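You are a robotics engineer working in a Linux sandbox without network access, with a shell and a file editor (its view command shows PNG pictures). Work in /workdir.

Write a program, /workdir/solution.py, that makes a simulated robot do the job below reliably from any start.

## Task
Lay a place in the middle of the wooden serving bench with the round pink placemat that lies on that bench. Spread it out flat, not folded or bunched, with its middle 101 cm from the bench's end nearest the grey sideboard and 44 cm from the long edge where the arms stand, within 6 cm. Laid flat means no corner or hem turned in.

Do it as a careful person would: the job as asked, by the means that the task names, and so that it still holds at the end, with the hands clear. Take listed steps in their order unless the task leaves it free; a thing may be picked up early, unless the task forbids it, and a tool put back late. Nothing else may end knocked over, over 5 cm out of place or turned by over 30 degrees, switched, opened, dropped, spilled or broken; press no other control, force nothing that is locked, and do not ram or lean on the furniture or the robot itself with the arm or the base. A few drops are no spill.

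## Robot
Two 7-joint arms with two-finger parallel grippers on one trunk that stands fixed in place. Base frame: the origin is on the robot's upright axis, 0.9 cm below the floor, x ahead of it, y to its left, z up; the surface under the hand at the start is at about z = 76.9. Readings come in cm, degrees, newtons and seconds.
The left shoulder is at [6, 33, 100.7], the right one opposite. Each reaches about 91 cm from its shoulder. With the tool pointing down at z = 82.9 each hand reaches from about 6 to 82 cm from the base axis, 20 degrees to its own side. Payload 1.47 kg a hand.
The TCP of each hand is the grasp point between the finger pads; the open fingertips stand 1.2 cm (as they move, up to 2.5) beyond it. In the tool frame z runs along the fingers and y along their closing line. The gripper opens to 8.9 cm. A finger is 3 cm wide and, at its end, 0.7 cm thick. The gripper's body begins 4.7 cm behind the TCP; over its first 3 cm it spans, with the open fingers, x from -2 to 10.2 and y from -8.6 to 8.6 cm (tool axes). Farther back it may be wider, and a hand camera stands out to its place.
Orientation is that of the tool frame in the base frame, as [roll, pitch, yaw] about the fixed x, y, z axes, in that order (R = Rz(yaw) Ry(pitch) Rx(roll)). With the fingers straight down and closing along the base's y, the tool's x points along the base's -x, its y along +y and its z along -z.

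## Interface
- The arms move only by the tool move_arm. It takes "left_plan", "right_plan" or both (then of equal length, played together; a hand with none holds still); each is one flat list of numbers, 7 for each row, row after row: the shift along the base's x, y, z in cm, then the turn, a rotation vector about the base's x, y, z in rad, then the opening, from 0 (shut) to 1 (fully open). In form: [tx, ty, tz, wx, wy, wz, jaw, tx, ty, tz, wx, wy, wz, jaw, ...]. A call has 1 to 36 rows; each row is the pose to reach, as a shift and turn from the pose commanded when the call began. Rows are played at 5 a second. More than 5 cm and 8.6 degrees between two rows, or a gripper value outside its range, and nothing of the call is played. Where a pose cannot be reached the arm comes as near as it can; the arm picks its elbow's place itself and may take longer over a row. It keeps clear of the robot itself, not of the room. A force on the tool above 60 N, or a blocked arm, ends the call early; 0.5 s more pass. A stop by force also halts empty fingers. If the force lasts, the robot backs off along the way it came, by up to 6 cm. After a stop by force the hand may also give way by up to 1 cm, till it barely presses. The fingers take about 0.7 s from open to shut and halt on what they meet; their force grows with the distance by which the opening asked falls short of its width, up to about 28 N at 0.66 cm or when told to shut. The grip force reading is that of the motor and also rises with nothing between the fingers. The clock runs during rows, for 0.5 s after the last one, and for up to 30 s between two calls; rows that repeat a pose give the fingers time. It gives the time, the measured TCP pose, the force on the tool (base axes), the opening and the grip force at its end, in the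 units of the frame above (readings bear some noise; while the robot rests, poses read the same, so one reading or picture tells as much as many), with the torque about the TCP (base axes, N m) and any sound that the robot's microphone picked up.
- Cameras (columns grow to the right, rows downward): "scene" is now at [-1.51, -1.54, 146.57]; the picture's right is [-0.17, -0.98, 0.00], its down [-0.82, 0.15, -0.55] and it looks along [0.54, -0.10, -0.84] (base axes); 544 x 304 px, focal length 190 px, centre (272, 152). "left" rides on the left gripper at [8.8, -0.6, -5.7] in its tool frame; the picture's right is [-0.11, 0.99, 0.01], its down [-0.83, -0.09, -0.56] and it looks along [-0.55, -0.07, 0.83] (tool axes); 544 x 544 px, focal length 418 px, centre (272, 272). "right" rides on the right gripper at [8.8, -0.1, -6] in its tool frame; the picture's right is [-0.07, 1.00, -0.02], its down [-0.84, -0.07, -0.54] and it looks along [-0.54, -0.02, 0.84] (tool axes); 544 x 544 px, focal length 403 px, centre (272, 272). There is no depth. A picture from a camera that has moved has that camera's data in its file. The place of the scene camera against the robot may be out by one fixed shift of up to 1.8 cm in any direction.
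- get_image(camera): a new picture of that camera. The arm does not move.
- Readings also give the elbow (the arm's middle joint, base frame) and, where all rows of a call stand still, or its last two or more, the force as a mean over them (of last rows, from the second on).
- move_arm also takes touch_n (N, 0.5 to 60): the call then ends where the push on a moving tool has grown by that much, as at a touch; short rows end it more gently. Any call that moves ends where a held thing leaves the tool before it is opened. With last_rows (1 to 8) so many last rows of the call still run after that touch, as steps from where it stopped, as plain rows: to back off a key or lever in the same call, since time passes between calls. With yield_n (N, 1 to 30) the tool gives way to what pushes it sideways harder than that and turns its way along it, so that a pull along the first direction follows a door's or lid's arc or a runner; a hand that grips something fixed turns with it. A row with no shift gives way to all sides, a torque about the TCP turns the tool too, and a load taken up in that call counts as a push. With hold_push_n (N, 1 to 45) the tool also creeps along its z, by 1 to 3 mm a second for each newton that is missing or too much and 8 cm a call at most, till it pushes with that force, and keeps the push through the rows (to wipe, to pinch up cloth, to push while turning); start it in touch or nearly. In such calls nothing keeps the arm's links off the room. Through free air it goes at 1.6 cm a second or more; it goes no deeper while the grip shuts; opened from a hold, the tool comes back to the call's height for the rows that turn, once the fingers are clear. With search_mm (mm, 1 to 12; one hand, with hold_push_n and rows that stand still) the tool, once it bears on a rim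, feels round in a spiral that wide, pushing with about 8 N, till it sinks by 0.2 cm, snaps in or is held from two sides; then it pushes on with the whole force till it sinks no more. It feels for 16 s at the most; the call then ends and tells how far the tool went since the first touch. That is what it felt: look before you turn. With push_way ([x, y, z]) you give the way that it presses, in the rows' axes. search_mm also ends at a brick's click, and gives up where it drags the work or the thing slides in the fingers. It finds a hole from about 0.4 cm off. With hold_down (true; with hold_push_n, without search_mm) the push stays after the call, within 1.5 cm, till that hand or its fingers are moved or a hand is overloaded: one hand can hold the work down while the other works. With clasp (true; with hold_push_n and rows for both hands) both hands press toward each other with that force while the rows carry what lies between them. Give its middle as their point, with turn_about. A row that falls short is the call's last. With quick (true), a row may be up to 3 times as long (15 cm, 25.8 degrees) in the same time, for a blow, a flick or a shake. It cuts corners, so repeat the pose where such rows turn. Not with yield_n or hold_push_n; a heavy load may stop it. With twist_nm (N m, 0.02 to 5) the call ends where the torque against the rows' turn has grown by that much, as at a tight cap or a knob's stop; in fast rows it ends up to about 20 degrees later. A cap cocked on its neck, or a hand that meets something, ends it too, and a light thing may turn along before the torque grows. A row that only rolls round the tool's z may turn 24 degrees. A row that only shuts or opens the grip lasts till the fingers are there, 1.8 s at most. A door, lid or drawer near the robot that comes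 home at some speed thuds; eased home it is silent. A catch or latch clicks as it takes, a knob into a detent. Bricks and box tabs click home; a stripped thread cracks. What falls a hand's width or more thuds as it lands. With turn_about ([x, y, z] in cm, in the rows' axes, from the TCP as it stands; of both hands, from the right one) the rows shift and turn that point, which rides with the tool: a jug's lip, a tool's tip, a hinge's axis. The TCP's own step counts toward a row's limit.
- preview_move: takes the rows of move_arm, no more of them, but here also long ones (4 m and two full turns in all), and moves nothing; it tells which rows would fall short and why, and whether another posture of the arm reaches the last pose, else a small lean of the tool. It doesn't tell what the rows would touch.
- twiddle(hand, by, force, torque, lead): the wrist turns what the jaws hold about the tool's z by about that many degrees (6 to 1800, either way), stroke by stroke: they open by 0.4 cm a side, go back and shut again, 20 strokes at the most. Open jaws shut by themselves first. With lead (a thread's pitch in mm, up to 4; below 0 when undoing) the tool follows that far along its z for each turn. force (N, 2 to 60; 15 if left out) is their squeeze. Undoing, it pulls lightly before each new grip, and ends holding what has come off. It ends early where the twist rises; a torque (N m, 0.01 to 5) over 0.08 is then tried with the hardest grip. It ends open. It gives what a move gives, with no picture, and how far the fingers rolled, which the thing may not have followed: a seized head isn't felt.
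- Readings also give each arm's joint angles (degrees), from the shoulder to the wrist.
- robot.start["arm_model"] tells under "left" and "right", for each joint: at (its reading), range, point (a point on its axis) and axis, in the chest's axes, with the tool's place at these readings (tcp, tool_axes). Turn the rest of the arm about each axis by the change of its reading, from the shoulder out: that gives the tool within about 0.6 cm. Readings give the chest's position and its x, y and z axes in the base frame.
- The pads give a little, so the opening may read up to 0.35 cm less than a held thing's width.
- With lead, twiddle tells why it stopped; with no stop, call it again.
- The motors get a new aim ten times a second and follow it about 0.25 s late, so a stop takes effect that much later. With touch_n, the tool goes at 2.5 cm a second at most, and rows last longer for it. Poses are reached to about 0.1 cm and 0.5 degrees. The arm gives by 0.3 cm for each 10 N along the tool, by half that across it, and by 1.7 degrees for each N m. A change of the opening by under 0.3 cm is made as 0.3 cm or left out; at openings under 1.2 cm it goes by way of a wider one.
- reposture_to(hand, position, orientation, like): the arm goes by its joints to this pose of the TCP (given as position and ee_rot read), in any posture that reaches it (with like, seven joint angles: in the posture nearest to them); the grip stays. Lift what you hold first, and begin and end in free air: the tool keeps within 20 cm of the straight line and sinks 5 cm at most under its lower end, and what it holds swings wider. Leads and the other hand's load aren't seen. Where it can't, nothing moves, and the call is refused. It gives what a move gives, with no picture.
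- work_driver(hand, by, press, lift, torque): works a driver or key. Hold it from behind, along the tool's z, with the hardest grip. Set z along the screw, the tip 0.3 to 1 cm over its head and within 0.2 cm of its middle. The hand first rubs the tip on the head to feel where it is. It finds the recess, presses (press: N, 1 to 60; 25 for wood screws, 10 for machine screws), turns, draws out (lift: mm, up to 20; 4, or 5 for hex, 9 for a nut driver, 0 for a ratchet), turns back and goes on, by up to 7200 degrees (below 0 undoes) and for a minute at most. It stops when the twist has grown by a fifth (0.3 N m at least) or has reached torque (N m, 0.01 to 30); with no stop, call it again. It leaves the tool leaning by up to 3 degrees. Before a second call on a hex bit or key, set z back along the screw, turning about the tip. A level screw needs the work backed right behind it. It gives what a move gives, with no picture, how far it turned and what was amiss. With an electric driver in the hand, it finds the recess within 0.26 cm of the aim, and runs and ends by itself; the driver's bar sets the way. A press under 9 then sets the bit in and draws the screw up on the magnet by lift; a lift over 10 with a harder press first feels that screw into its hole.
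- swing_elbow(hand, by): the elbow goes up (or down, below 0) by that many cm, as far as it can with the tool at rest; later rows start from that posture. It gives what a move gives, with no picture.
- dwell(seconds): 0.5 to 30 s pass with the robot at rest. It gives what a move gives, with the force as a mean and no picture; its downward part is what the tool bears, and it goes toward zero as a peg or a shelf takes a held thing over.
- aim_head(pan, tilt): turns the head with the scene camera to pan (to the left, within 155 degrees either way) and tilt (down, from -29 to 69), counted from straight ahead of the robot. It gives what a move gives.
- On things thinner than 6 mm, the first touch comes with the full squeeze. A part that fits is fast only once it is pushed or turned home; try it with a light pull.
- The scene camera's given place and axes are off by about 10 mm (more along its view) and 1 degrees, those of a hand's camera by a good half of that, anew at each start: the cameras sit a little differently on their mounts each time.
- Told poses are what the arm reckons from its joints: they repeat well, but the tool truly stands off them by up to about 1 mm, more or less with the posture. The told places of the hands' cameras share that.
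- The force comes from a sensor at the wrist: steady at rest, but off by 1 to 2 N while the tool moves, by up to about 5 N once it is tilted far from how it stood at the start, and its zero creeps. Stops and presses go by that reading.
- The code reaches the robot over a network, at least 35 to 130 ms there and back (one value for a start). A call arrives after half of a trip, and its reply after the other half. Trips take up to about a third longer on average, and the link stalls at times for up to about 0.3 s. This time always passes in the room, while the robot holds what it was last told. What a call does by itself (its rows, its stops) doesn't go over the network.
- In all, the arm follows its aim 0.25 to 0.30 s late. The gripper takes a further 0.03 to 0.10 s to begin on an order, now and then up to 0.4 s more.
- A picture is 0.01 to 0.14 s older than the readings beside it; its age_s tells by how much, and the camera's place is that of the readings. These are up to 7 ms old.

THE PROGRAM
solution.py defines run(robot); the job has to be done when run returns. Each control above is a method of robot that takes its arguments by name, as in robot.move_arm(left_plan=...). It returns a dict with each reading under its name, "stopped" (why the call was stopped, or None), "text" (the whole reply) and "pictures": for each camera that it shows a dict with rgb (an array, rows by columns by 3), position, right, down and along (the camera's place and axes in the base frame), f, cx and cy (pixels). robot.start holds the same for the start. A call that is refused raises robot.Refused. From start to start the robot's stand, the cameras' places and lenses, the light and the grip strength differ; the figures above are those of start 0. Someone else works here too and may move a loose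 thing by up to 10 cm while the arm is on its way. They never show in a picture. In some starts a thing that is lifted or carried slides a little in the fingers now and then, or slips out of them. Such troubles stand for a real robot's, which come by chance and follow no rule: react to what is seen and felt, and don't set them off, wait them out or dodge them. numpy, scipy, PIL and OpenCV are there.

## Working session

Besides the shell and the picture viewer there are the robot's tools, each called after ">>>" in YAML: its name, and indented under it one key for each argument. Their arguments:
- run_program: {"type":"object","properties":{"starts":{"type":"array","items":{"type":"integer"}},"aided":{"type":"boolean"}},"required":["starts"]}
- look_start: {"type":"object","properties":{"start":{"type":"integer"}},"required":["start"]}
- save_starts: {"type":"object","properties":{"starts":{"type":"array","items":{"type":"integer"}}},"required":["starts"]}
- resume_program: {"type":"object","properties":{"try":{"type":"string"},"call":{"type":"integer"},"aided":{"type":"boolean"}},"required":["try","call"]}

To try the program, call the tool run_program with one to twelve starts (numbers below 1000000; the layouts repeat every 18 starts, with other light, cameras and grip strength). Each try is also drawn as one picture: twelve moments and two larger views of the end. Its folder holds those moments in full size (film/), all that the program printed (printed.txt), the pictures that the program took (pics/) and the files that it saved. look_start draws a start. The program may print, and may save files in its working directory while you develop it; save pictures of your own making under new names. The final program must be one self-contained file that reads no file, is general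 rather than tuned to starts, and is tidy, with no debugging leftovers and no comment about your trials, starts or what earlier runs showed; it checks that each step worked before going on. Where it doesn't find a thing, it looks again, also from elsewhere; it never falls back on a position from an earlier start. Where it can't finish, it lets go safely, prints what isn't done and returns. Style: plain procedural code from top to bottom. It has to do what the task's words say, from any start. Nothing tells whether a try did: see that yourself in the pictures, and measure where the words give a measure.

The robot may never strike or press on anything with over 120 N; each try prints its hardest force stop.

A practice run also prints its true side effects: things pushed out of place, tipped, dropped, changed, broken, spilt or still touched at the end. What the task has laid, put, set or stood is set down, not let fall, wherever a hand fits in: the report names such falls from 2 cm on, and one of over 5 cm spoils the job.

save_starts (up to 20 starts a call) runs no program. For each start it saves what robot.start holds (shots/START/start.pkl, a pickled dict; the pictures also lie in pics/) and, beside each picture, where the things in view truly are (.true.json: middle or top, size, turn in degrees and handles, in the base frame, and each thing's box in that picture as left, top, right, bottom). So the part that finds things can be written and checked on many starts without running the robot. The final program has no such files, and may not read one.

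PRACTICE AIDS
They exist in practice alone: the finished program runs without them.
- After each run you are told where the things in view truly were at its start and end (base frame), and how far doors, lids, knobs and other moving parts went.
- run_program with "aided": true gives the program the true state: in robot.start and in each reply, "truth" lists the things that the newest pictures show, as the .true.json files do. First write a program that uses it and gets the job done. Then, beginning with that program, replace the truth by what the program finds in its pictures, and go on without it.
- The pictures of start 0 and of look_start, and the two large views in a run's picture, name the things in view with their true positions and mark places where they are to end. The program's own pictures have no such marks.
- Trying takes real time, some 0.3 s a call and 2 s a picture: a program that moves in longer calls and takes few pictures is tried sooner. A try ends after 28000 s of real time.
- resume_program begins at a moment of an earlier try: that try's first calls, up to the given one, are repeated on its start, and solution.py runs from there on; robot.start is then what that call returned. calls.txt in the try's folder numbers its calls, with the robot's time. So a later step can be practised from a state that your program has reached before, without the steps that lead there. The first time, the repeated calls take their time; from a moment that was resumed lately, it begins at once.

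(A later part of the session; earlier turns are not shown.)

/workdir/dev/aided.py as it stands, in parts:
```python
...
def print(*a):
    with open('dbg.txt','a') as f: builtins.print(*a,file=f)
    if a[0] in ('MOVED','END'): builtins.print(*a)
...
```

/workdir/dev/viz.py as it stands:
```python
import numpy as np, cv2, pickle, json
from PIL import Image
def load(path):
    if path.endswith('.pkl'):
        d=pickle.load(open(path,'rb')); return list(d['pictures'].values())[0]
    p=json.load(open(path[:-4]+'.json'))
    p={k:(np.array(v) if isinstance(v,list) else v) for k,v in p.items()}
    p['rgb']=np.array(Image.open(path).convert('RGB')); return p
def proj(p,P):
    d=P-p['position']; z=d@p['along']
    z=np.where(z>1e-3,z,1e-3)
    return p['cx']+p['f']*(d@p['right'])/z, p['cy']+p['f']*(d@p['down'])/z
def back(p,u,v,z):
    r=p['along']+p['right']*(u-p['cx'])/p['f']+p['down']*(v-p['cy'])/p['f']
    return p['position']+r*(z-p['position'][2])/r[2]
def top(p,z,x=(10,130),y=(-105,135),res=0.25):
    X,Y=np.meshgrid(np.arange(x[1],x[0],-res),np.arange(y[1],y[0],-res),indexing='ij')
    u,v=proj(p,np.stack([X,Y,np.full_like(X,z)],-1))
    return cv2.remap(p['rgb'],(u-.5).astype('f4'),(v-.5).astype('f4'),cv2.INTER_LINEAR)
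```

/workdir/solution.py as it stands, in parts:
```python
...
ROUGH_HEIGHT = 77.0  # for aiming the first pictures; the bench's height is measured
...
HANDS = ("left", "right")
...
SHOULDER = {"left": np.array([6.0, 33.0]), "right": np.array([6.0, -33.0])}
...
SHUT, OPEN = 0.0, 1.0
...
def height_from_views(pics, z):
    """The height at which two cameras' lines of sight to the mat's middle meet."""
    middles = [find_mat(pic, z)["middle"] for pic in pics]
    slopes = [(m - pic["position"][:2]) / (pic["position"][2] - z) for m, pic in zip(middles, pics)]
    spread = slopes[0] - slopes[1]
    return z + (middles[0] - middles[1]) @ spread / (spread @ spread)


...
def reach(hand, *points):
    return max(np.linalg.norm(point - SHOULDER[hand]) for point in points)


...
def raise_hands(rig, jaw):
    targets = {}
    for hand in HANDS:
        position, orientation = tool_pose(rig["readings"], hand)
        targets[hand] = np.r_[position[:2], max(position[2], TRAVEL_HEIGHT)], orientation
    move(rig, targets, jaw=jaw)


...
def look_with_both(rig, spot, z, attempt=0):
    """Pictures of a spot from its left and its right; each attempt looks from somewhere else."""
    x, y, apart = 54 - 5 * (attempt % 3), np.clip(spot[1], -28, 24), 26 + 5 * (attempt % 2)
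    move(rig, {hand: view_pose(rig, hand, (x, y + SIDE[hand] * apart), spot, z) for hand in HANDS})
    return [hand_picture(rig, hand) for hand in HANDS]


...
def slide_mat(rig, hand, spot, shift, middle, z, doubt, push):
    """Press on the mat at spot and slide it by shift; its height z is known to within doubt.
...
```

View /workdir/pics/m.png

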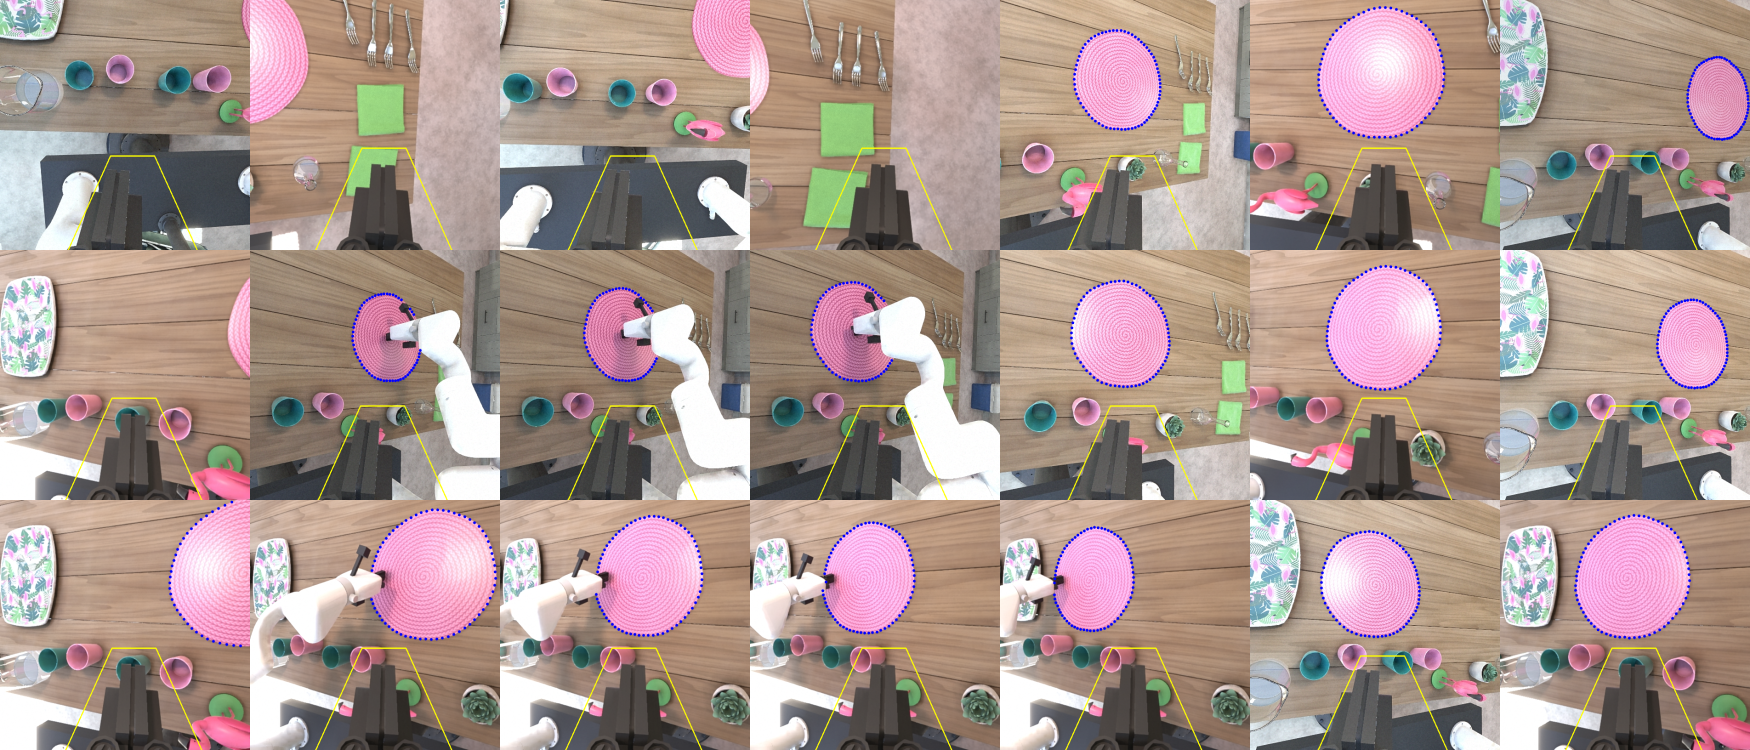

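```bash
cd /workdir && wc -l solution.py && cat -n solution.py | sed -n 1,330p
```

```text
548 solution.py
     1	"""Lay the round pink placemat flat in the middle of the serving bench.
     2	
     3	The hand cameras measure the bench's near edge and its end on the sideboard's side (the robot's
     4	right), and find the mat. Shut fingertips press lightly on the mat and slide it, while the other
     5	hand's camera watches it follow. The mat is measured again after every stroke.
     6	Lengths are in cm, in the base frame.
     7	"""
     8	import cv2
     9	import numpy as np
    10	from scipy import ndimage
    11	from scipy.signal import find_peaks
    12	from scipy.spatial.transform import Rotation
    13	
    14	FROM_END, FROM_EDGE, TOLERANCE = 101.0, 44.0, 6.0
    15	CLOSE_ENOUGH = 1.5
    16	ROUGH_HEIGHT = 77.0  # for aiming the first pictures; the bench's height is measured
    17	EYE_HEIGHT = 138.0
    18	TRAVEL_HEIGHT = 122.0
    19	HOVER = 22.0
    20	PUSH, MAX_PUSH = 4.5, 12.0
    21	MAX_STROKES = 12
    22	
    23	HANDS = ("left", "right")
    24	SIDE = {"left": 1, "right": -1}
    25	SHOULDER = {"left": np.array([6.0, 33.0]), "right": np.array([6.0, -33.0])}
    26	EASY_REACH, HANDOVER_REACH, MAX_REACH = 72.0, 76.0, 78.0
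    27	WRIST_REACH = 58.5  # up to here the elbow stays bent, high over what stands on the bench
    28	WRIST_OFFSET, WRIST_TO_TCP = 7.6, 24.7
    29	FINGERTIP = np.array([1.5, 0.0, 2.5])  # an edge of the shut fingertips, in the tool frame
    30	TOOL_DOWN = Rotation.from_matrix(np.diag([-1.0, 1.0, -1.0]))
    31	SHUT, OPEN = 0.0, 1.0
    32	
    33	CELL = 0.25
    34	GRID = np.stack(np.meshgrid(np.arange(0, 120, CELL), np.arange(-135, 75, CELL), indexing="ij"), -1)
    35	
    36	# Where the camera stands and where it looks: the left seeks the near edge, the right the end.
    37	SURVEY = {
    38	    "left": [((40, 24), (42, 18)), ((42, 10), (46, 2)), ((34, 30), (32, 24)), ((52, 18), (56, 10))],
    39	    "right": [((52, -52), (62, -76)), ((46, -68), (68, -86)), ((38, -74), (50, -102)), ((54, -40), (74, -66))],
    40	}
    41	
    42	
    43	class Unfinished(Exception):
    44	    """The job cannot go on; the message says why."""
    45	
    46	
    47	# ---------------------------------------------------------------- pictures
    48	
    49	def turned(xy, angle):
    50	    c, s = np.cos(angle), np.sin(angle)
    51	    return xy @ np.array([[c, s], [-s, c]])
    52	
    53	
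    54	def colours(pic, xy, z):
    55	    """Log brightness, redness and blueness of the points xy at height z, and which are in view."""
    56	    ray = np.dstack([xy, np.full(xy.shape[:2], z)]) - pic["position"]
    57	    depth = np.maximum(ray @ pic["along"], 1e-3)
    58	    u = (pic["cx"] - 0.5 + pic["f"] * (ray @ pic["right"]) / depth).astype(np.float32)
    59	    v = (pic["cy"] - 0.5 + pic["f"] * (ray @ pic["down"]) / depth).astype(np.float32)
    60	    rows, columns = pic["rgb"].shape[:2]
    61	    seen = (u > 1) & (u < columns - 2) & (v > 1) & (v < rows - 2)
    62	    if "fingertip" in pic:
    63	        below = v - pic["fingertip"][1]
    64	        seen &= (below < -15) | (abs(u - pic["fingertip"][0]) > 55 + 0.45 * below)
    65	    logs = np.log(pic["rgb"].astype(np.float32) + 8)
    66	    r, g, b = cv2.split(cv2.remap(logs, u, v, cv2.INTER_LINEAR, borderMode=cv2.BORDER_REPLICATE))
    67	    return np.dstack([(r + g + b) / 3, r - g, b - g]), seen
    68	
    69	
    70	def tints(pic, z):
    71	    """Redness and blueness over GRID against the wood's, the commonest tint in view."""
    72	    colour, seen = colours(pic, GRID, z)
    73	    tint = cv2.GaussianBlur(colour, (0, 0), 1.2)[..., 1:]
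    74	    bins = np.arange(-1.2, 1.2, 0.02)
    75	    counts = np.histogram2d(*tint[seen].T, bins=[bins, bins])[0]
    76	    peak = np.unravel_index(ndimage.gaussian_filter(counts, 2).argmax(), counts.shape)
    77	    tint = tint - (bins[list(peak)] + 0.01)
    78	    return tint[..., 0], tint[..., 1], seen
    79	
    80	
    81	def find_mat(pic, z):
    82	    """The pink disc in a picture: middle, radius and the rim's distance every 5 degrees; or None."""
    83	    red, blue, seen = tints(pic, z)
    84	    pink = seen & (blue > 0.13) & (red + blue > 0.22)
    85	    pink_or_glare = seen & (blue > 0.13) & (red + blue > -0.1)
    86	    outline = pink_or_glare & ndimage.binary_dilation(seen & (blue <= 0.13))
    87	    points = GRID[outline]
    88	    inward = np.dstack(np.gradient(ndimage.gaussian_filter(pink_or_glare.astype(np.float32), 4)))[outline]
    89	    inward /= np.linalg.norm(inward, axis=1, keepdims=True) + 1e-9
    90	
    91	    # Each point of the outline votes, on a 1 cm grid, for the middle that lies inward of it.
    92	    coarse = GRID[::4, ::4]
    93	    pink_share = ndimage.uniform_filter(pink[::4, ::4].astype(float), 25)
    94	    most, middle, radius = 0, None, None
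    95	    for size in range(13, 26):
    96	        cells = np.round(points + size * inward - coarse[0, 0])
    97	        votes = np.histogram2d(*cells.T, bins=[np.arange(n + 1) for n in pink_share.shape])[0]
    98	        votes = ndimage.gaussian_filter(votes, 1.5) * np.minimum(pink_share, 0.4)
    99	        if votes.max() > most:
   100	            most, middle, radius = votes.max(), coarse.reshape(-1, 2)[votes.argmax()], size
   101	    if middle is None:
   102	        return None
   103	
   104	    for band in (2.5, 1.8, 1.4, 1.4):
   105	        distance = np.linalg.norm(points - middle, axis=1)
   106	        faces_middle = ((middle - points) * inward).sum(1) > 0.9 * distance
   107	        on_rim = points[faces_middle & (abs(distance - radius) < band)]
   108	        if len(on_rim) < 100:
   109	            return None
   110	        fit = np.linalg.lstsq(np.c_[2 * on_rim, np.ones(len(on_rim))], (on_rim ** 2).sum(1), rcond=None)[0]
   111	        middle, radius = fit[:2], np.sqrt(fit[2] + fit[:2] @ fit[:2])
   112	
   113	    dx, dy = (on_rim - middle).T
   114	    sector = (np.degrees(np.arctan2(dy, dx)) // 5).astype(int) % 72
   115	    count = np.bincount(sector, minlength=72)
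   116	    rim = np.bincount(sector, np.hypot(dx, dy), 72) / np.where(count > 1, count, np.nan)
   117	    inside = np.linalg.norm(GRID - middle, axis=-1) < radius
   118	    if np.isfinite(rim).mean() < 0.45 or pink[inside].mean() < 0.3:
   119	        return None
   120	    return {"middle": middle, "radius": radius, "rim": rim, "whole": seen[inside].mean() > 0.995}
   121	
   122	
   123	def rim_fault(mats):
   124	    """The direction in which every view misses a stretch of the round rim; None if it lies flat."""
   125	    short = ~np.any([mat["rim"] > mat["radius"] - 0.9 for mat in mats], axis=0)
   126	    stretch = ndimage.minimum_filter1d(short.astype(float), 4, mode="wrap")
   127	    if not stretch.any():
   128	        return None
   129	    worst = ndimage.gaussian_filter1d(stretch, 4, mode="wrap").argmax()
   130	    return turned(np.array([1.0, 0.0]), np.radians(5 * worst))
   131	
   132	
   133	def seam_strength(colour, seen):
   134	    """How much each point looks like part of a thin dark line that runs along the grid's rows."""
   135	    light = cv2.blur(colour[..., 0], (5, 1))
   136	    dark = cv2.morphologyEx(light, cv2.MORPH_BLACKHAT, np.ones((5, 1), np.uint8))
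   137	    return np.clip(dark / 0.2, 0, 1) * ndimage.binary_erosion(seen, iterations=3)
   138	
   139	
   140	def plank_angle(pic, z):
   141	    """The angle from the base's y axis to the seams between the bench's planks."""
   142	    points = GRID[seam_strength(*colours(pic, GRID, z)) > 0.4]
   143	    angles = np.radians(np.arange(-25, 25, 0.1))
   144	    sharpness = []
   145	    for angle in angles:
   146	        counts = np.histogram(turned(points, -angle)[:, 0], 2400, (-60, 180))[0].astype(float)
   147	        sharpness.append(np.square(ndimage.gaussian_filter1d(counts, 2, order=1)).sum())
   148	    return angles[np.argmax(sharpness)]
   149	
   150	
   151	def tint_steps(colour, seen):
   152	    """For each row, the change of tint across it that holds along most of its length."""
   153	    tint = ndimage.uniform_filter(colour[..., 1:], (3, 13, 1))
   154	    step = np.linalg.norm(np.roll(tint, 3, 0) - np.roll(tint, -3, 0), axis=-1)
   155	    valid = ndimage.minimum_filter(seen, (9, 13))
   156	    return np.array([np.percentile(s[v], 35) if v.sum() * CELL > 20 else 0 for s, v in zip(step, valid)])
   157	
   158	
   159	def find_near_edge(colour, seen):
   160	    """A cell on the near edge: a change of tint, a plank's width this side of the seams; or None."""
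   161	    strength = seam_strength(colour, seen).sum(1) / np.maximum(seen.sum(1), 30 / CELL)
   162	    seams = find_peaks(strength, height=max(0.25, 0.4 * strength.max()), distance=4 / CELL)[0]
   163	    steps = tint_steps(colour, seen)
   164	    candidates = []
   165	    for row in find_peaks(steps, height=0.06, distance=3 / CELL)[0]:
   166	        beyond = seams[seams > row + 2 / CELL]
   167	        if len(beyond) >= 2 and seams[0] > row - 2 / CELL and abs(2 * beyond[0] - beyond[1] - row) < 1.5 / CELL:
   168	            candidates.append(row)
   169	    if not candidates:
   170	        return None
   171	    row = max(candidates, key=lambda r: steps[r])
   172	    return row, int(np.flatnonzero(seen[row]).mean())
   173	
   174	
   175	def find_end(colour, seen):
   176	    """A cell on the bench's right end: a change of tint at which the seams stop; or None."""
   177	    seam = seam_strength(colour, seen)
   178	    length = np.maximum(seam - 0.25, 0).sum(1)
   179	    seams = find_peaks(length, height=0.35 * length.max(), distance=8 / CELL)[0]
   180	    if len(seams) < 2:
   181	        return None
   182	    darkness = seam[seams].sum(0) / np.maximum(seen[seams].sum(0), 1)
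   183	    on_bench = np.zeros_like(seen)
   184	    on_bench[max(seams[0] - 40, 0):seams[-1] + 40] = True
   185	    seen = seen & on_bench
   186	    steps = tint_steps(colour.transpose(1, 0, 2), seen.T)
   187	    candidates = []
   188	    for column in find_peaks(steps, height=0.04, distance=3 / CELL)[0]:
   189	        inner, outer = darkness[column + 2:column + 16], darkness[max(column - 24, 0):column - 3]
   190	        if outer.size and inner.mean() > 0.25 and outer.mean() < 0.35 * inner.mean():
   191	            candidates.append(column)
   192	    if not candidates:
   193	        return None
   194	    column = max(candidates, key=lambda c: steps[c])
   195	    return int(np.flatnonzero(seen[:, column]).mean()), column
   196	
   197	
   198	def sight_edge(pic, finder):
   199	    """The line of sight to a point on an edge of the bench, with the bench's angle; or None."""
   200	    angle = plank_angle(pic, ROUGH_HEIGHT)
   201	    grid = turned(GRID, angle)
   202	    cell = finder(*colours(pic, grid, ROUGH_HEIGHT))
   203	    if cell is None:
   204	        return None
   205	    eye = np.asarray(pic["position"])
   206	    return {"eye": eye, "slope": (grid[cell] - eye[:2]) / (eye[2] - ROUGH_HEIGHT), "angle": angle}
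   207	
   208	
   209	def sighted_point(sighting, z):
   210	    return sighting["eye"][:2] + sighting["slope"] * (sighting["eye"][2] - z)
   211	
   212	
   213	def place_on_bench(bench, z):
   214	    """Where the mat's middle belongs, if the bench's top is at height z."""
   215	    edge, end = (turned(np.mean([sighted_point(s, z) for s in bench[part]], axis=0), -bench["angle"])
   216	                 for part in ("edge", "end"))
   217	    return turned(np.array([edge[0] + FROM_EDGE, end[1] + FROM_END]), bench["angle"])
   218	
   219	
   220	def height_from_views(pics, z):
   221	    """The height at which two cameras' lines of sight to the mat's middle meet."""
   222	    middles = [find_mat(pic, z)["middle"] for pic in pics]
   223	    slopes = [(m - pic["position"][:2]) / (pic["position"][2] - z) for m, pic in zip(middles, pics)]
   224	    spread = slopes[0] - slopes[1]
   225	    return z + (middles[0] - middles[1]) @ spread / (spread @ spread)
   226	
   227	
   228	def free_room(pairs, mats, z):
   229	    """Over GRID, the distance to the nearest spot that no picture shows as bare wood or mat."""
   230	    known = np.zeros(GRID.shape[:2], bool)
   231	    free = np.zeros(GRID.shape[:2], bool)
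   232	    for pics in pairs:
   233	        for pic in pics:
   234	            red, blue, seen = tints(pic, z)
   235	            known |= seen
   236	            free |= seen & (abs(red) < 0.13) & (abs(blue) < 0.17)
   237	    for mat in mats:
   238	        free |= np.linalg.norm(GRID - mat["middle"], axis=-1) < mat["radius"] + 1
   239	    things = ndimage.binary_opening(known & ~free, np.ones((8, 8)))
   240	    return ndimage.distance_transform_edt(~things) * CELL
   241	
   242	
   243	# ---------------------------------------------------------------- planning
   244	
   245	def overlap(room, radius, points):
   246	    """How deep the mat, with a margin, would run into something with its middle at each point."""
   247	    distance = ndimage.map_coordinates(room, ((points - GRID[0, 0]) / CELL).T, order=1, mode="nearest")
   248	    return np.maximum(radius + 1 - distance, 0)
   249	
   250	
   251	def choose_aim(room, radius, place):
   252	    """The place itself, or a spot well within its tolerance that leaves room for what stands near."""
   253	    shifts = np.mgrid[-4:4.1:0.5, -4:4.1:0.5].reshape(2, -1).T
   254	    shifts = shifts[np.linalg.norm(shifts, axis=1) <= 3.5]
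   255	    cost = np.linalg.norm(shifts, axis=1) + 3 * overlap(room, radius, place + shifts)
   256	    return place + shifts[cost.argmin()]
   257	
   258	
   259	def next_corner(room, radius, middle, aim, angle):
   260	    """The next corner of a clear way: across into a lane, along the bench, across to the aim."""
   261	    across = turned(np.array([1.0, 0.0]), angle)
   262	    ways = []
   263	    for lane in (0, 2, -2, 4, -4, 6):
   264	        lane_end = aim + lane * across
   265	        lane_start = middle + ((lane_end - middle) @ across) * across
   266	        way = [middle]
   267	        for corner, shortest in ((lane_start, 4), (lane_end, 6)):
   268	            if np.linalg.norm(corner - way[-1]) > shortest and np.linalg.norm(lane_end - lane_start) > 6:
   269	                way.append(corner)
   270	        way.append(aim)
   271	        points = np.vstack([np.linspace(a, b, 50) for a, b in zip(way, way[1:])])
   272	        ways.append((overlap(room, radius, points).max(), abs(lane), way[1]))
   273	    depth, _, corner = min(ways, key=lambda w: max(w[0], 0.5) + 0.1 * w[1])
   274	    if depth > 3:
   275	        raise Unfinished("something stands in the mat's way")
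   276	    return corner
   277	
   278	
   279	def reach(hand, *points):
   280	    return max(np.linalg.norm(point - SHOULDER[hand]) for point in points)
   281	
   282	
   283	def press_point(hand, middle, radius, shift):
   284	    """A spot ahead of the mat's middle, so that the mat trails, as near to it as reach allows."""
   285	    spots = [middle + lead * shift / np.linalg.norm(shift) for lead in np.linspace(2, radius - 5.5, 12)]
   286	    return min(spots, key=lambda spot: max(reach(hand, spot, spot + shift), EASY_REACH))
   287	
   288	
   289	def stroke_reach(hand, middle, radius, shift):
   290	    spot = press_point(hand, middle, radius, shift)
   291	    return reach(hand, spot, spot + shift)
   292	
   293	
   294	def plan_stroke(middle, radius, corner):
   295	    """The hand and shift of the next stroke: to the corner, or until the other hand can take over."""
   296	    shift = corner - middle
   297	    last, first = sorted(HANDS, key=lambda hand: reach(hand, corner))
   298	    if stroke_reach(last, middle, radius, shift) <= MAX_REACH:
   299	        return last, shift
   300	    share = 1.0
   301	    for part in np.arange(0.1, 1, 0.02):
   302	        if stroke_reach(last, middle + part * shift, radius, (1 - part) * shift) <= HANDOVER_REACH:
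   303	            share = part
   304	            break
   305	    if stroke_reach(first, middle, radius, share * shift) > MAX_REACH:
   306	        raise Unfinished("the mat is out of reach")
   307	    return first, share * shift
   308	
   309	
   310	def press_posture(hand, start, end):
   311	    """The tool's orientation for a stroke, leaning no more than needed, and its TCP's height."""
   312	    for lean in np.radians(np.arange(31)):
   313	        if reach(hand, start, end) - WRIST_OFFSET * np.cos(lean) - WRIST_TO_TCP * np.sin(lean) <= WRIST_REACH:
   314	            break
   315	    x, y = (start + end) / 2 - SHOULDER[hand]
   316	    orientation = Rotation.from_euler("ZYZ", [np.arctan2(y, x), -lean, np.pi]) * TOOL_DOWN
   317	    return orientation, FINGERTIP[0] * np.sin(lean) + FINGERTIP[2] * np.cos(lean)
   318	
   319	
   320	# ---------------------------------------------------------------- moving and looking
   321	
   322	def tool_pose(readings, hand):
   323	    return (np.array(readings[hand + "_position"], float),
   324	            Rotation.from_euler("xyz", readings[hand + "_ee_rot"], degrees=True))
   325	
   326	
   327	def move(rig, targets, step=4.0, jaw=SHUT, **options):
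   328	    """Move hands straight to {hand: (position, orientation)}. True if a wanted touch ended it."""
   329	    changes = {}
   330	    for hand, (position, orientation) in targets.items():
```

```bash
cd /workdir && cat -n solution.py | sed -n 330,800p; ls dev runs
```

```text
   330	    for hand, (position, orientation) in targets.items():
   331	        at, facing = tool_pose(rig["readings"], hand)
   332	        changes[hand] = np.r_[position - at, (orientation * facing.inv()).as_rotvec()]
   333	    rows = int(np.ceil(max(max(np.linalg.norm(c[:3]) / step, np.linalg.norm(c[3:]) / 0.13, 3)
   334	                           for c in changes.values())))
   335	    for done in range(0, rows, 36):
   336	        shares = np.arange(1, min(36, rows - done) + 1) / rows
   337	        plans = {hand + "_plan": [float(v) for share in shares for v in (*(share * change), jaw)]
   338	                 for hand, change in changes.items()}
   339	        rig["readings"] = rig["robot"].move_arm(**plans, **options)
   340	        if rig["readings"]["stopped"]:
   341	            if "touch_n" in options:
   342	                return True
   343	            raise Unfinished("a move was " + rig["readings"]["stopped"])
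   344	    return False
   345	
   346	
   347	def raise_hands(rig, jaw):
   348	    targets = {}
   349	    for hand in HANDS:
   350	        position, orientation = tool_pose(rig["readings"], hand)
   351	        targets[hand] = np.r_[position[:2], max(position[2], TRAVEL_HEIGHT)], orientation
   352	    move(rig, targets, jaw=jaw)
   353	
   354	
   355	def camera_mount(start, hand):
   356	    """A hand camera's place and axes in the tool frame, and the fingertips' pixel in its picture."""
   357	    pic = start["pictures"][hand]
   358	    position, orientation = tool_pose(start, hand)
   359	    place = orientation.inv().apply(pic["position"] - position)
   360	    axes = orientation.inv() * Rotation.from_matrix(np.column_stack([pic["right"], pic["down"], pic["along"]]))
   361	    tip = axes.inv().apply(FINGERTIP - place)
   362	    return place, axes, np.array([pic["cx"], pic["cy"]]) + pic["f"] * tip[:2] / tip[2]
   363	
   364	
   365	def view_pose(rig, hand, eye, spot, z):
   366	    """The tool's pose with the camera over eye, and spot between picture top and fingertips."""
   367	    pic = rig["robot"].start["pictures"][hand]
   368	    place, axes, tip = camera_mount(rig["robot"].start, hand)
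   369	    eye = np.r_[eye, EYE_HEIGHT]
   370	    along = np.r_[spot, z] - eye
   371	    along /= np.linalg.norm(along)
   372	    right = np.cross(along, [1, 0, 0])
   373	    right /= np.linalg.norm(right)
   374	    pitch = (np.arctan((tip[1] - 15 - pic["cy"]) / pic["f"]) - np.arctan(pic["cy"] / pic["f"])) / 2
   375	    camera = Rotation.from_matrix(np.column_stack([right, np.cross(along, right), along]))
   376	    orientation = camera * Rotation.from_euler("x", pitch) * axes.inv()
   377	    return eye - orientation.apply(place), orientation
   378	
   379	
   380	def hand_picture(rig, hand):
   381	    pic = rig["robot"].get_image(camera=hand)["pictures"][hand]
   382	    return {**pic, "fingertip": camera_mount(rig["robot"].start, hand)[2]}
   383	
   384	
   385	def survey_bench(rig):
   386	    """Look at the near edge and the end until, for each, two views from different places agree."""
   387	    jobs = {"left": ("edge", find_near_edge, 0), "right": ("end", find_end, 1)}
   388	    earlier = {hand: [] for hand in HANDS}
   389	    bench = {}
   390	    for view in range(len(SURVEY["left"])):
   391	        move(rig, {hand: view_pose(rig, hand, *SURVEY[hand][view], ROUGH_HEIGHT) for hand in HANDS})
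   392	        for hand, (part, finder, axis) in jobs.items():
   393	            new = None if part in bench else sight_edge(hand_picture(rig, hand), finder)
   394	            if new is None:
   395	                continue
   396	            for old in earlier[hand]:
   397	                gap = turned(sighted_point(new, ROUGH_HEIGHT) - sighted_point(old, ROUGH_HEIGHT), -new["angle"])
   398	                if abs(gap[axis]) < 2.5 and abs(new["angle"] - old["angle"]) < np.radians(2):
   399	                    bench[part] = [old, new]
   400	            earlier[hand].append(new)
   401	        if len(bench) == 2:
   402	            return {**bench, "angle": np.mean([s["angle"] for s in bench["edge"] + bench["end"]])}
   403	    raise Unfinished("the bench's near edge and end were not both found")
   404	
   405	
   406	def glance_with_head(rig, z):
   407	    """Roughly where the head camera sees the mat, or None."""
   408	    for pan in (-10, -35, 20):
   409	        rig["readings"] = rig["robot"].aim_head(pan=pan, tilt=45)
   410	        mat = find_mat(rig["robot"].get_image(camera="scene")["pictures"]["scene"], z)
   411	        if mat:
   412	            return mat["middle"]
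   413	    return None
   414	
   415	
   416	def look_with_both(rig, spot, z, attempt=0):
   417	    """Pictures of a spot from its left and its right; each attempt looks from somewhere else."""
   418	    x, y, apart = 54 - 5 * (attempt % 3), np.clip(spot[1], -28, 24), 26 + 5 * (attempt % 2)
   419	    move(rig, {hand: view_pose(rig, hand, (x, y + SIDE[hand] * apart), spot, z) for hand in HANDS})
   420	    return [hand_picture(rig, hand) for hand in HANDS]
   421	
   422	
   423	def look_at_mat(rig, expected, place, z, first_attempt=0):
   424	    """Two pictures that show the whole mat, searching along the bench if it is not as expected."""
   425	    spots = [] if expected is None else [expected]
   426	    spots += [place + [0, shift] for shift in (0, -30, -60, 30)]
   427	    for attempt in range(first_attempt, first_attempt + 8):
   428	        if not spots:
   429	            break
   430	        pics = look_with_both(rig, spots.pop(0), z, attempt)
   431	        mats = [mat for mat in (find_mat(pic, z) for pic in pics) if mat]
   432	        if (len(mats) == 2 and any(mat["whole"] for mat in mats)
   433	                and np.linalg.norm(mats[0]["middle"] - mats[1]["middle"]) < 8):
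   434	            return pics
   435	        if mats:
   436	            spots.insert(0, mats[0]["middle"])
   437	    raise Unfinished("the mat was not found")
   438	
   439	
   440	def measure_mat(pics, z):
   441	    """The mat in each picture, and its mean middle and radius."""
   442	    mats = [mat for mat in (find_mat(pic, z) for pic in pics) if mat]
   443	    if not mats:
   444	        raise Unfinished("the mat could not be measured")
   445	    return mats, np.mean([mat["middle"] for mat in mats], axis=0), np.mean([mat["radius"] for mat in mats])
   446	
   447	
   448	def slide_mat(rig, hand, spot, shift, middle, z, doubt, push):
   449	    """Press on the mat at spot and slide it by shift; its height z is known to within doubt.
   450	
   451	    Returns the height that was felt and whether the fingers slipped. The stroke is left out or
   452	    cut short where the other hand's camera does not see the mat where it should be.
   453	    """
   454	    watcher = "left" if hand == "right" else "right"
   455	    end = spot + shift
   456	    orientation, tcp_height = press_posture(hand, spot, end)
   457	    eye = (54, SIDE[watcher] * max(SIDE[watcher] * spot[1] + 35, SIDE[watcher] * end[1] + 35, 5))
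   458	    move(rig, {watcher: view_pose(rig, watcher, eye, middle + shift / 2, z)})
   459	    move(rig, {hand: (np.r_[spot, z + HOVER], orientation)})
   460	    above = np.r_[spot, z + tcp_height + doubt]
   461	    move(rig, {hand: (above, orientation)}, step=3)
   462	    if np.linalg.norm(tool_pose(rig["readings"], hand)[0] - above) > 1.2:
   463	        raise Unfinished("the hand could not get over the mat")
   464	    if not move(rig, {hand: (above - [0, 0, 2 * doubt], orientation)}, step=0.2, touch_n=3):
   465	        raise Unfinished("the fingers did not feel the bench")
   466	
   467	    slipped = False
   468	    before = find_mat(hand_picture(rig, watcher), z)
   469	    if before and np.linalg.norm(before["middle"] - middle) < 3:
   470	        move(rig, {hand: tool_pose(rig["readings"], hand)}, hold_push_n=push)
   471	        felt = tool_pose(rig["readings"], hand)[0][2] - tcp_height
   472	        parts = int(np.ceil(np.linalg.norm(shift) / 12))
   473	        for share in np.arange(1, parts + 1) / parts:
   474	            position, facing = tool_pose(rig["readings"], hand)
   475	            move(rig, {hand: (np.r_[spot + share * shift, position[2]], facing)}, step=0.5, hold_push_n=push)
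   476	            mat = find_mat(hand_picture(rig, watcher), z)
   477	            slipped = bool(mat) and np.linalg.norm(mat["middle"] - before["middle"] - share * shift) > 3
   478	            if slipped or not mat:
   479	                break
   480	        z = felt
   481	    position, facing = tool_pose(rig["readings"], hand)
   482	    move(rig, {hand: (np.r_[position[:2], z + HOVER], facing)}, step=2.5)
   483	    return z, slipped
   484	
   485	
   486	# ---------------------------------------------------------------- the job
   487	
   488	def lay_place(rig):
   489	    # Up and clear of everything, then half of the turn that brings the cameras to the far side.
   490	    raise_hands(rig, OPEN)
   491	    move(rig, {hand: (np.array([42, SIDE[hand] * 33, TRAVEL_HEIGHT]),
   492	                      Rotation.from_euler("z", SIDE[hand] * np.pi / 2) * TOOL_DOWN) for hand in HANDS})
   493	
   494	    bench = survey_bench(rig)
   495	    place = place_on_bench(bench, ROUGH_HEIGHT)
   496	    pics = look_at_mat(rig, glance_with_head(rig, ROUGH_HEIGHT), place, ROUGH_HEIGHT)
   497	    z = seen_height = height_from_views(pics, ROUGH_HEIGHT)
   498	
   499	    push, smoothings = PUSH, 0
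   500	    for strokes in range(MAX_STROKES + 1):
   501	        place = place_on_bench(bench, z)
   502	        mats, middle, radius = measure_mat(pics, z)
   503	        pairs = [pics]
   504	        if np.linalg.norm(place - middle) > TOLERANCE:
   505	            pairs.append(look_with_both(rig, place, z))
   506	        room = free_room(pairs, mats, z)
   507	        aim = choose_aim(room, radius, place)
   508	
   509	        if np.linalg.norm(aim - middle) > CLOSE_ENOUGH and strokes < MAX_STROKES:
   510	            hand, shift = plan_stroke(middle, radius, next_corner(room, radius, middle, aim, bench["angle"]))
   511	            spot = press_point(hand, middle, radius, shift)
   512	        else:
   513	            if rim_fault(mats) is not None:
   514	                mats += measure_mat(look_at_mat(rig, middle, place, z, first_attempt=5), z)[0]
   515	            fault = rim_fault(mats)
   516	            if fault is None:
   517	                break
   518	            if smoothings == 2 or strokes == MAX_STROKES:
   519	                raise Unfinished("the mat does not lie flat")
   520	            # Draw out a ruck or a turned hem by stroking outward on the side that falls short.
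   521	            smoothings += 1
   522	            spot, shift = middle + (radius - 7) * fault, 3 * fault
   523	            hand = min(HANDS, key=lambda h: reach(h, spot, spot + shift))
   524	
   525	        z, slipped = slide_mat(rig, hand, spot, shift, middle, z, 6 if z == seen_height else 2, push)
   526	        if slipped:
   527	            push = min(push + 3, MAX_PUSH)
   528	        moved = tool_pose(rig["readings"], hand)[0][:2] - spot
   529	        pics = look_at_mat(rig, middle + moved, place, z)
   530	
   531	    off = turned(middle - place, -bench["angle"])
   532	    if np.linalg.norm(off) > TOLERANCE:
   533	        raise Unfinished(f"the mat lies {np.linalg.norm(off):.1f} cm from its place")
   534	    print(f"The mat lies flat, its middle {FROM_END + off[1]:.1f} cm from the bench's end "
   535	          f"and {FROM_EDGE + off[0]:.1f} cm from its near edge.")
   536	
   537	
   538	def run(robot):
   539	    rig = {"robot": robot, "readings": robot.start}
   540	    try:
   541	        lay_place(rig)
   542	    except (Unfinished, robot.Refused) as reason:
   543	        print(f"The place is not laid: {reason}.")
   544	    try:
   545	        raise_hands(rig, SHUT)
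   546	        raise_hands(rig, OPEN)
   547	    except (Unfinished, robot.Refused) as reason:
   548	        print(f"The hands are not clear: {reason}.")
dev:
aided.py
base.py
data.py
perc.py
sheet.py
t1.py
t2.py
t3.py
t4.py
t5.py
v1.py
viz.py

runs:
002_start1
003_start0
004_start0
005_start5
006_start0
006_start14
006_start3
007_start101
007_start102
007_start103
007_start104
007_start105
007_start106
007_start107
007_start108
007_start109
007_start11
007_start110
007_start13
011_start11
011_start231
011_start3
```

```bash
cd /workdir && python3 - <<'E'
s=open('solution.py').read()
def rep(a,b):
    global s
    assert s.count(a)==1,(a,s.count(a))
    s=s.replace(a,b)
rep("55 + 0.45 * below","55 + 0.6 * below")
rep('''    Returns the height that was felt and whether the fingers slipped. The stroke is left out or
    cut short where the other hand's camera does not see the mat where it should be.
''','''    Returns the height felt while pressing, if any, and whether the fingers slipped. The stroke is
    left out or cut short where the other hand's camera does not see the mat where it should be.
''')
rep('''    slipped = False
    before =''','''    felt, slipped = None, False
    before =''')
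rep('''                break
        z = felt
''','''                break
''')
rep("    return z, slipped\n","    return felt, slipped\n")
rep("    z = seen_height = height_from_views(pics, ROUGH_HEIGHT)\n","    z, doubt = height_from_views(pics, ROUGH_HEIGHT), DOUBT_SEEN\n")
rep('''        z, slipped = slide_mat(rig, hand, spot, shift, middle, z, 6 if z == seen_height else 2, push)
''','''        felt, slipped = slide_mat(rig, hand, spot, shift, middle, z, doubt, push)
        if felt is not None:
            z, doubt = felt, DOUBT_FELT
''')
rep('''EYE_HEIGHT = 138.0
''','''DOUBT_SEEN, DOUBT_FELT = 6.0, 2.0  # margins on that height, measured by eye and by touch
EYE_HEIGHT = 138.0
''')
rep('''        rig["readings"] = rig["robot"].move_arm(**plans, **options)
''','''        rig.update(readings=rig["robot"].move_arm(**plans, **options), jaw=jaw)
''')
rep('''"readings": robot.start}''','''"readings": robot.start, "jaw": OPEN}''')
rep('''        raise_hands(rig, SHUT)
''','''        raise_hands(rig, rig["jaw"])
''')
open('solution.py','w').write(s)
E
cp solution.py dev/v2.py; cat dev/t5.py | head -70; cat runs/011_start3/calls.txt | cut -c1-150 | head -60; ls runs/011_start3
```

```text
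import sys,re,json; sys.path.insert(0,'dev')
from viz import *; from data import *; from perc import *
from scipy.spatial.transform import Rotation as Rot
np.set_printoptions(precision=2,suppress=True,linewidth=200)
AM=pickle.load(open('shots/0/start.pkl','rb'))['arm_model']
def chain(h,q):
    m=AM[h]; P=np.array(m['point']+[m['tcp']]); A=np.array(m['axis'])
    for i in range(7):
        R=Rot.from_rotvec(np.radians(q[i]-m['at'][i])*A[i]); P[i+1:]=P[i]+R.apply(P[i+1:]-P[i])
        if i<6: A[i+1:]=R.apply(A[i+1:])
    P=P+[0,0,100.7]; ax=A[4]*np.sign(A[4]@(P[3]-P[4]))
    return [(P[0],P[3]),(P[3],P[4]+22*ax),(P[4]+22*ax,P[4]),(P[4],P[6]),(P[6],P[7])]
def gap(h,q,o):
    a=np.radians(o['yaw']); best=99
    for p0,p1 in chain(h,q):
        d=np.linspace(p0,p1,20)-o['centre']; d[:,:2]=turned(d[:,:2],-a)
        best=min(best,np.linalg.norm(np.maximum(abs(d)-np.array(o['size'])/2,0),axis=1).min())
    return best
if __name__=='__main__':
  for name,g,yaw,log in runs('runs/00[67]*/log.pkl'):
    P={l[0]+l[1][0]:l[2] for l in log}; z=g[2]
    f=[find_mat(P[k],76) for k in ('v2l','v2r')]
    sl=[(x['middle']-x['eye'][:2])/(76-x['eye'][2]) for x in f]; ds=sl[0]-sl[1]
    zs=76+(f[1]['middle']-f[0]['middle'])@ds/(ds@ds)
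    o=[]
    for k in ['v0l','v1r']:
        a=bench_angle(P[k],z); col,seen=colours(P[k],turned(GRID,a),z); gg=turned(g[:2],-a); col[...,0]=0
        if k=='v0l': st=colour_steps(col,seen); ax=GRID[:,0,0]-gg[0]+44
        else: seen&=(GRID[...,0]>gg[0]-44); st=colour_steps(col.transpose(1,0,2).copy(),seen.T); ax=GRID[0,:,1]-gg[1]+101
        o+=[st[abs(ax)<2.5].max(),st[ax>3].max()]
    t=pickle.load(open(f'runs/{name}/log.pkl','rb'))[0]
    txt=open(f'runs/{name}/'+('dbg.txt' if '007' in name else 'printed.txt')).read()
    G={}
    for h,q in re.findall(r't \S+ (left|right) aim.*? q (\[.*?\])',txt):
        for ob in t:
            if 'foot_top_z' in ob: G[ob['name']]=min(G.get(ob['name'],99),gap(h,json.loads(q),ob))
    print(name,'dz %.1f'%(zs-z),np.array(o),'axis-to-box',{k[:8]:round(float(v),1) for k,v in G.items() if v<19})
1 1.6 s move_arm
2 4.9 s move_arm
3 8.1 s move_arm
4 8.2 s get_image
5 8.4 s get_image
6 11.1 s move_arm
7 11.1 s get_image
8 11.3 s get_image
9 12.6 s aim_head
10 12.7 s get_image
11 15.4 s move_arm
12 15.5 s get_image
13 15.5 s get_image
14 19.9 s move_arm
15 20.0 s get_image
16 20.1 s get_image
17 23.1 s move_arm
18 27.1 s move_arm
19 28.7 s move_arm
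20 36.5 s move_arm
21 38.5 s move_arm
22 38.5 s get_image
23 39.9 s move_arm
24 43.5 s move_arm
25 43.7 s get_image
26 47.4 s move_arm
27 47.5 s get_image
28 49.8 s move_arm
29 52.8 s move_arm
30 52.9 s get_image
31 53.0 s get_image
32 56.5 s move_arm
33 56.5 s get_image
34 56.6 s get_image
35 59.0 s move_arm
36 62.6 s move_arm
37 64.5 s move_arm
38 67.7 s move_arm
39 67.8 s get_image
40 69.1 s move_arm
41 74.3 s move_arm
42 74.4 s get_image
43 79.9 s move_arm
44 80.0 s get_image
45 85.3 s move_arm
46 85.3 s get_image
47 88.4 s move_arm
48 91.9 s move_arm
49 92.0 s get_image
50 92.1 s get_image
51 93.6 s move_arm
52 95.4 s move_arm
calls.txt
film
film.png
pics
printed.txt
solution.py
```

```bash
cd /workdir && python3 - <<'E'
import json,glob,collections
import numpy as np
f=sorted(glob.glob('shots/3/pics/*scene.true.json'))
print(open(f[0]).read()[:2500])
E
```

```text
{"time_s": 0.0, "things": [{"name": "round placemat", "centre": [74.7, -28.4, 75.4], "corners": [[56.5, -27.6, 75.4], [73.9, -47.1, 75.4], [93.6, -28.1, 75.4], [72.2, -10.0, 75.4]], "top_z": 75.4, "own_corners": [[88.7, -40.5, 75.4], [86.8, -14.4, 75.4], [60.7, -16.3, 75.4], [62.6, -42.5, 75.4]], "lies_open": 1.0, "box": [286, 127, 356, 168]}, {"name": "serving bench middle", "top": [71.7, 19.0, 75.3], "size": [42.0, 40.0], "yaw": 94.0}, {"name": "flamingo figure", "centre": [44.4, -16.4, 87.7], "size": [16.3, 8.0, 24.9], "yaw": 109.0, "tilt": 0, "foot_top_z": [75.3, 100.2], "box": [294, 156, 328, 199]}, {"name": "plastic cup", "centre": [45.8, -2.6, 80.3], "size": [7.4, 7.2, 10.0], "yaw": 143.0, "tilt": 0, "foot_top_z": [75.3, 85.3], "box": [266, 169, 284, 195]}, {"name": "succulent", "centre": [39.6, -28.4, 80.5], "size": [8.4, 8.4, 10.5], "yaw": 130.0, "tilt": 0, "foot_top_z": [75.3, 85.8], "box": [329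, 181, 352, 207]}, {"name": "plastic cup", "centre": [36.5, 23.1, 80.3], "size": [7.4, 7.2, 10.0], "yaw": 118.0, "tilt": 0, "foot_top_z": [75.3, 85.3], "box": [195, 191, 219, 218]}, {"name": "plastic cup", "centre": [48.1, 11.9, 80.3], "size": [7.4, 7.2, 10.0], "yaw": 124.0, "tilt": 0, "foot_top_z": [75.3, 85.3], "box": [230, 165, 249, 191]}, {"name": "plastic cup", "centre": [37.8, 34.2, 80.3], "size": [7.4, 7.2, 10.0], "yaw": 38.0, "tilt": 0, "foot_top_z": [75.3, 85.3], "box": [165, 189, 193, 216]}, {"name": "water jug", "centre": [37.2, 50.5, 85.8], "size": [17.5, 11.9, 21.0], "yaw": 114.0, "tilt": 0, "foot_top_z": [75.3, 96.3], "handles": [[33.9, 57.9, 88.6]], "box": [90, 169, 165, 223]}]}
```

```bash
cd /workdir && diff dev/v1.py solution.py; cmp solution.py dev/v2.py && python3 -m py_compile solution.py && echo ok
```

```text
16a17
> DOUBT_SEEN, DOUBT_FELT = 6.0, 2.0  # margins on that height, measured by eye and by touch
64c65
<         seen &= (below < -15) | (abs(u - pic["fingertip"][0]) > 55 + 0.45 * below)
---
>         seen &= (below < -15) | (abs(u - pic["fingertip"][0]) > 55 + 0.6 * below)
339c340
<         rig["readings"] = rig["robot"].move_arm(**plans, **options)
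---
>         rig.update(readings=rig["robot"].move_arm(**plans, **options), jaw=jaw)
451,452c452,453
<     Returns the height that was felt and whether the fingers slipped. The stroke is left out or
<     cut short where the other hand's camera does not see the mat where it should be.
---
>     Returns the height felt while pressing, if any, and whether the fingers slipped. The stroke is
>     left out or cut short where the other hand's camera does not see the mat where it should be.
467c468
<     slipped = False
---
>     felt, slipped = None, False
480d480
<         z = felt
483c483
<     return z, slipped
---
>     return felt, slipped
497c497
<     z = seen_height = height_from_views(pics, ROUGH_HEIGHT)
---
>     z, doubt = height_from_views(pics, ROUGH_HEIGHT), DOUBT_SEEN
525c525,527
<         z, slipped = slide_mat(rig, hand, spot, shift, middle, z, 6 if z == seen_height else 2, push)
---
>         felt, slipped = slide_mat(rig, hand, spot, shift, middle, z, doubt, push)
>         if felt is not None:
>             z, doubt = felt, DOUBT_FELT
539c541
<     rig = {"robot": robot, "readings": robot.start}
---
>     rig = {"robot": robot, "readings": robot.start, "jaw": OPEN}
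545c547
<         raise_hands(rig, SHUT)
---
>         raise_hands(rig, rig["jaw"])
ok
```

```bash
cd /workdir && cat > dev/mkwrap.py <<'E'
import pickle,sys
src=open(sys.argv[1]).read()
S=eval(sys.argv[2])
T={}
for k,v in S.items():
    st=pickle.load(open(f'shots/{k}/start.pkl','rb'))
    T[tuple(float(x) for x in list(st['left_position'])+list(st['right_position']))]=v
open('solution.py','w').write(src+'''

# ===== dev wrapper
import pickle
TABLE=%r
_run,_slide=run,slide_mat
class Proxy:
    def __init__(s,r): s.r=r; s.log=[]
    def __getattr__(s,n): return getattr(s.r,n)
    def move_arm(s,**k):
        o=s.r.move_arm(**k)
        s.log.append({a:b for a,b in o.items() if a not in('pictures','text','truth')}); s.log[-1]['tag']=TAG[0]
        return o
TAG=['own']
def run(robot):
    global slide_mat,PUSH
    key=np.r_[robot.start['left_position'],robot.start['right_position']]
    sc=TABLE[min(TABLE,key=lambda k:np.linalg.norm(key-k))]
    print('scenario',sc)
    PUSH=sc.get('push',PUSH); n=[0]
    def wrapped(rig,hand,spot,shift,middle,z,doubt,push):
        n[0]+=1
        if n[0] in sc:
            d=np.array(sc[n[0]],float); TAG[0]='other'
            h=min(HANDS,key=lambda h:reach(h,middle,middle+d))
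            to=SHOULDER[h]-middle; sp=middle+to/np.linalg.norm(to)*np.clip(reach(h,middle,middle+d)-72,0,12)
            _slide(rig,h,sp,d,middle,z,doubt,4.5)
            look_with_both(rig,middle,z); TAG[0]='own'
        r=_slide(rig,hand,spot,shift,middle,z,doubt,push)
        print('stroke',hand,'mid',middle.round(1),'spot',spot.round(1),'shift',shift.round(1),'push',push,'reach %%.1f'%%reach(hand,spot,spot+shift),r)
        return r
    slide_mat=wrapped
    p=Proxy(robot)
    _run(p)
    pickle.dump(p.log,open('moves.pkl','wb'))
'''%(T,))
E
python3 dev/mkwrap.py dev/v2.py "{3:{1:(10,0)},4:{1:(0,-10)},5:{1:(7,-7)},6:{1:(-4,3)},7:{2:(6,-8)},8:{'push':1},9:{2:(10,0)},11:{}}" && tail -5 solution.py
```

```text
        return r
    slide_mat=wrapped
    p=Proxy(robot)
    _run(p)
    pickle.dump(p.log,open('moves.pkl','wb'))
```

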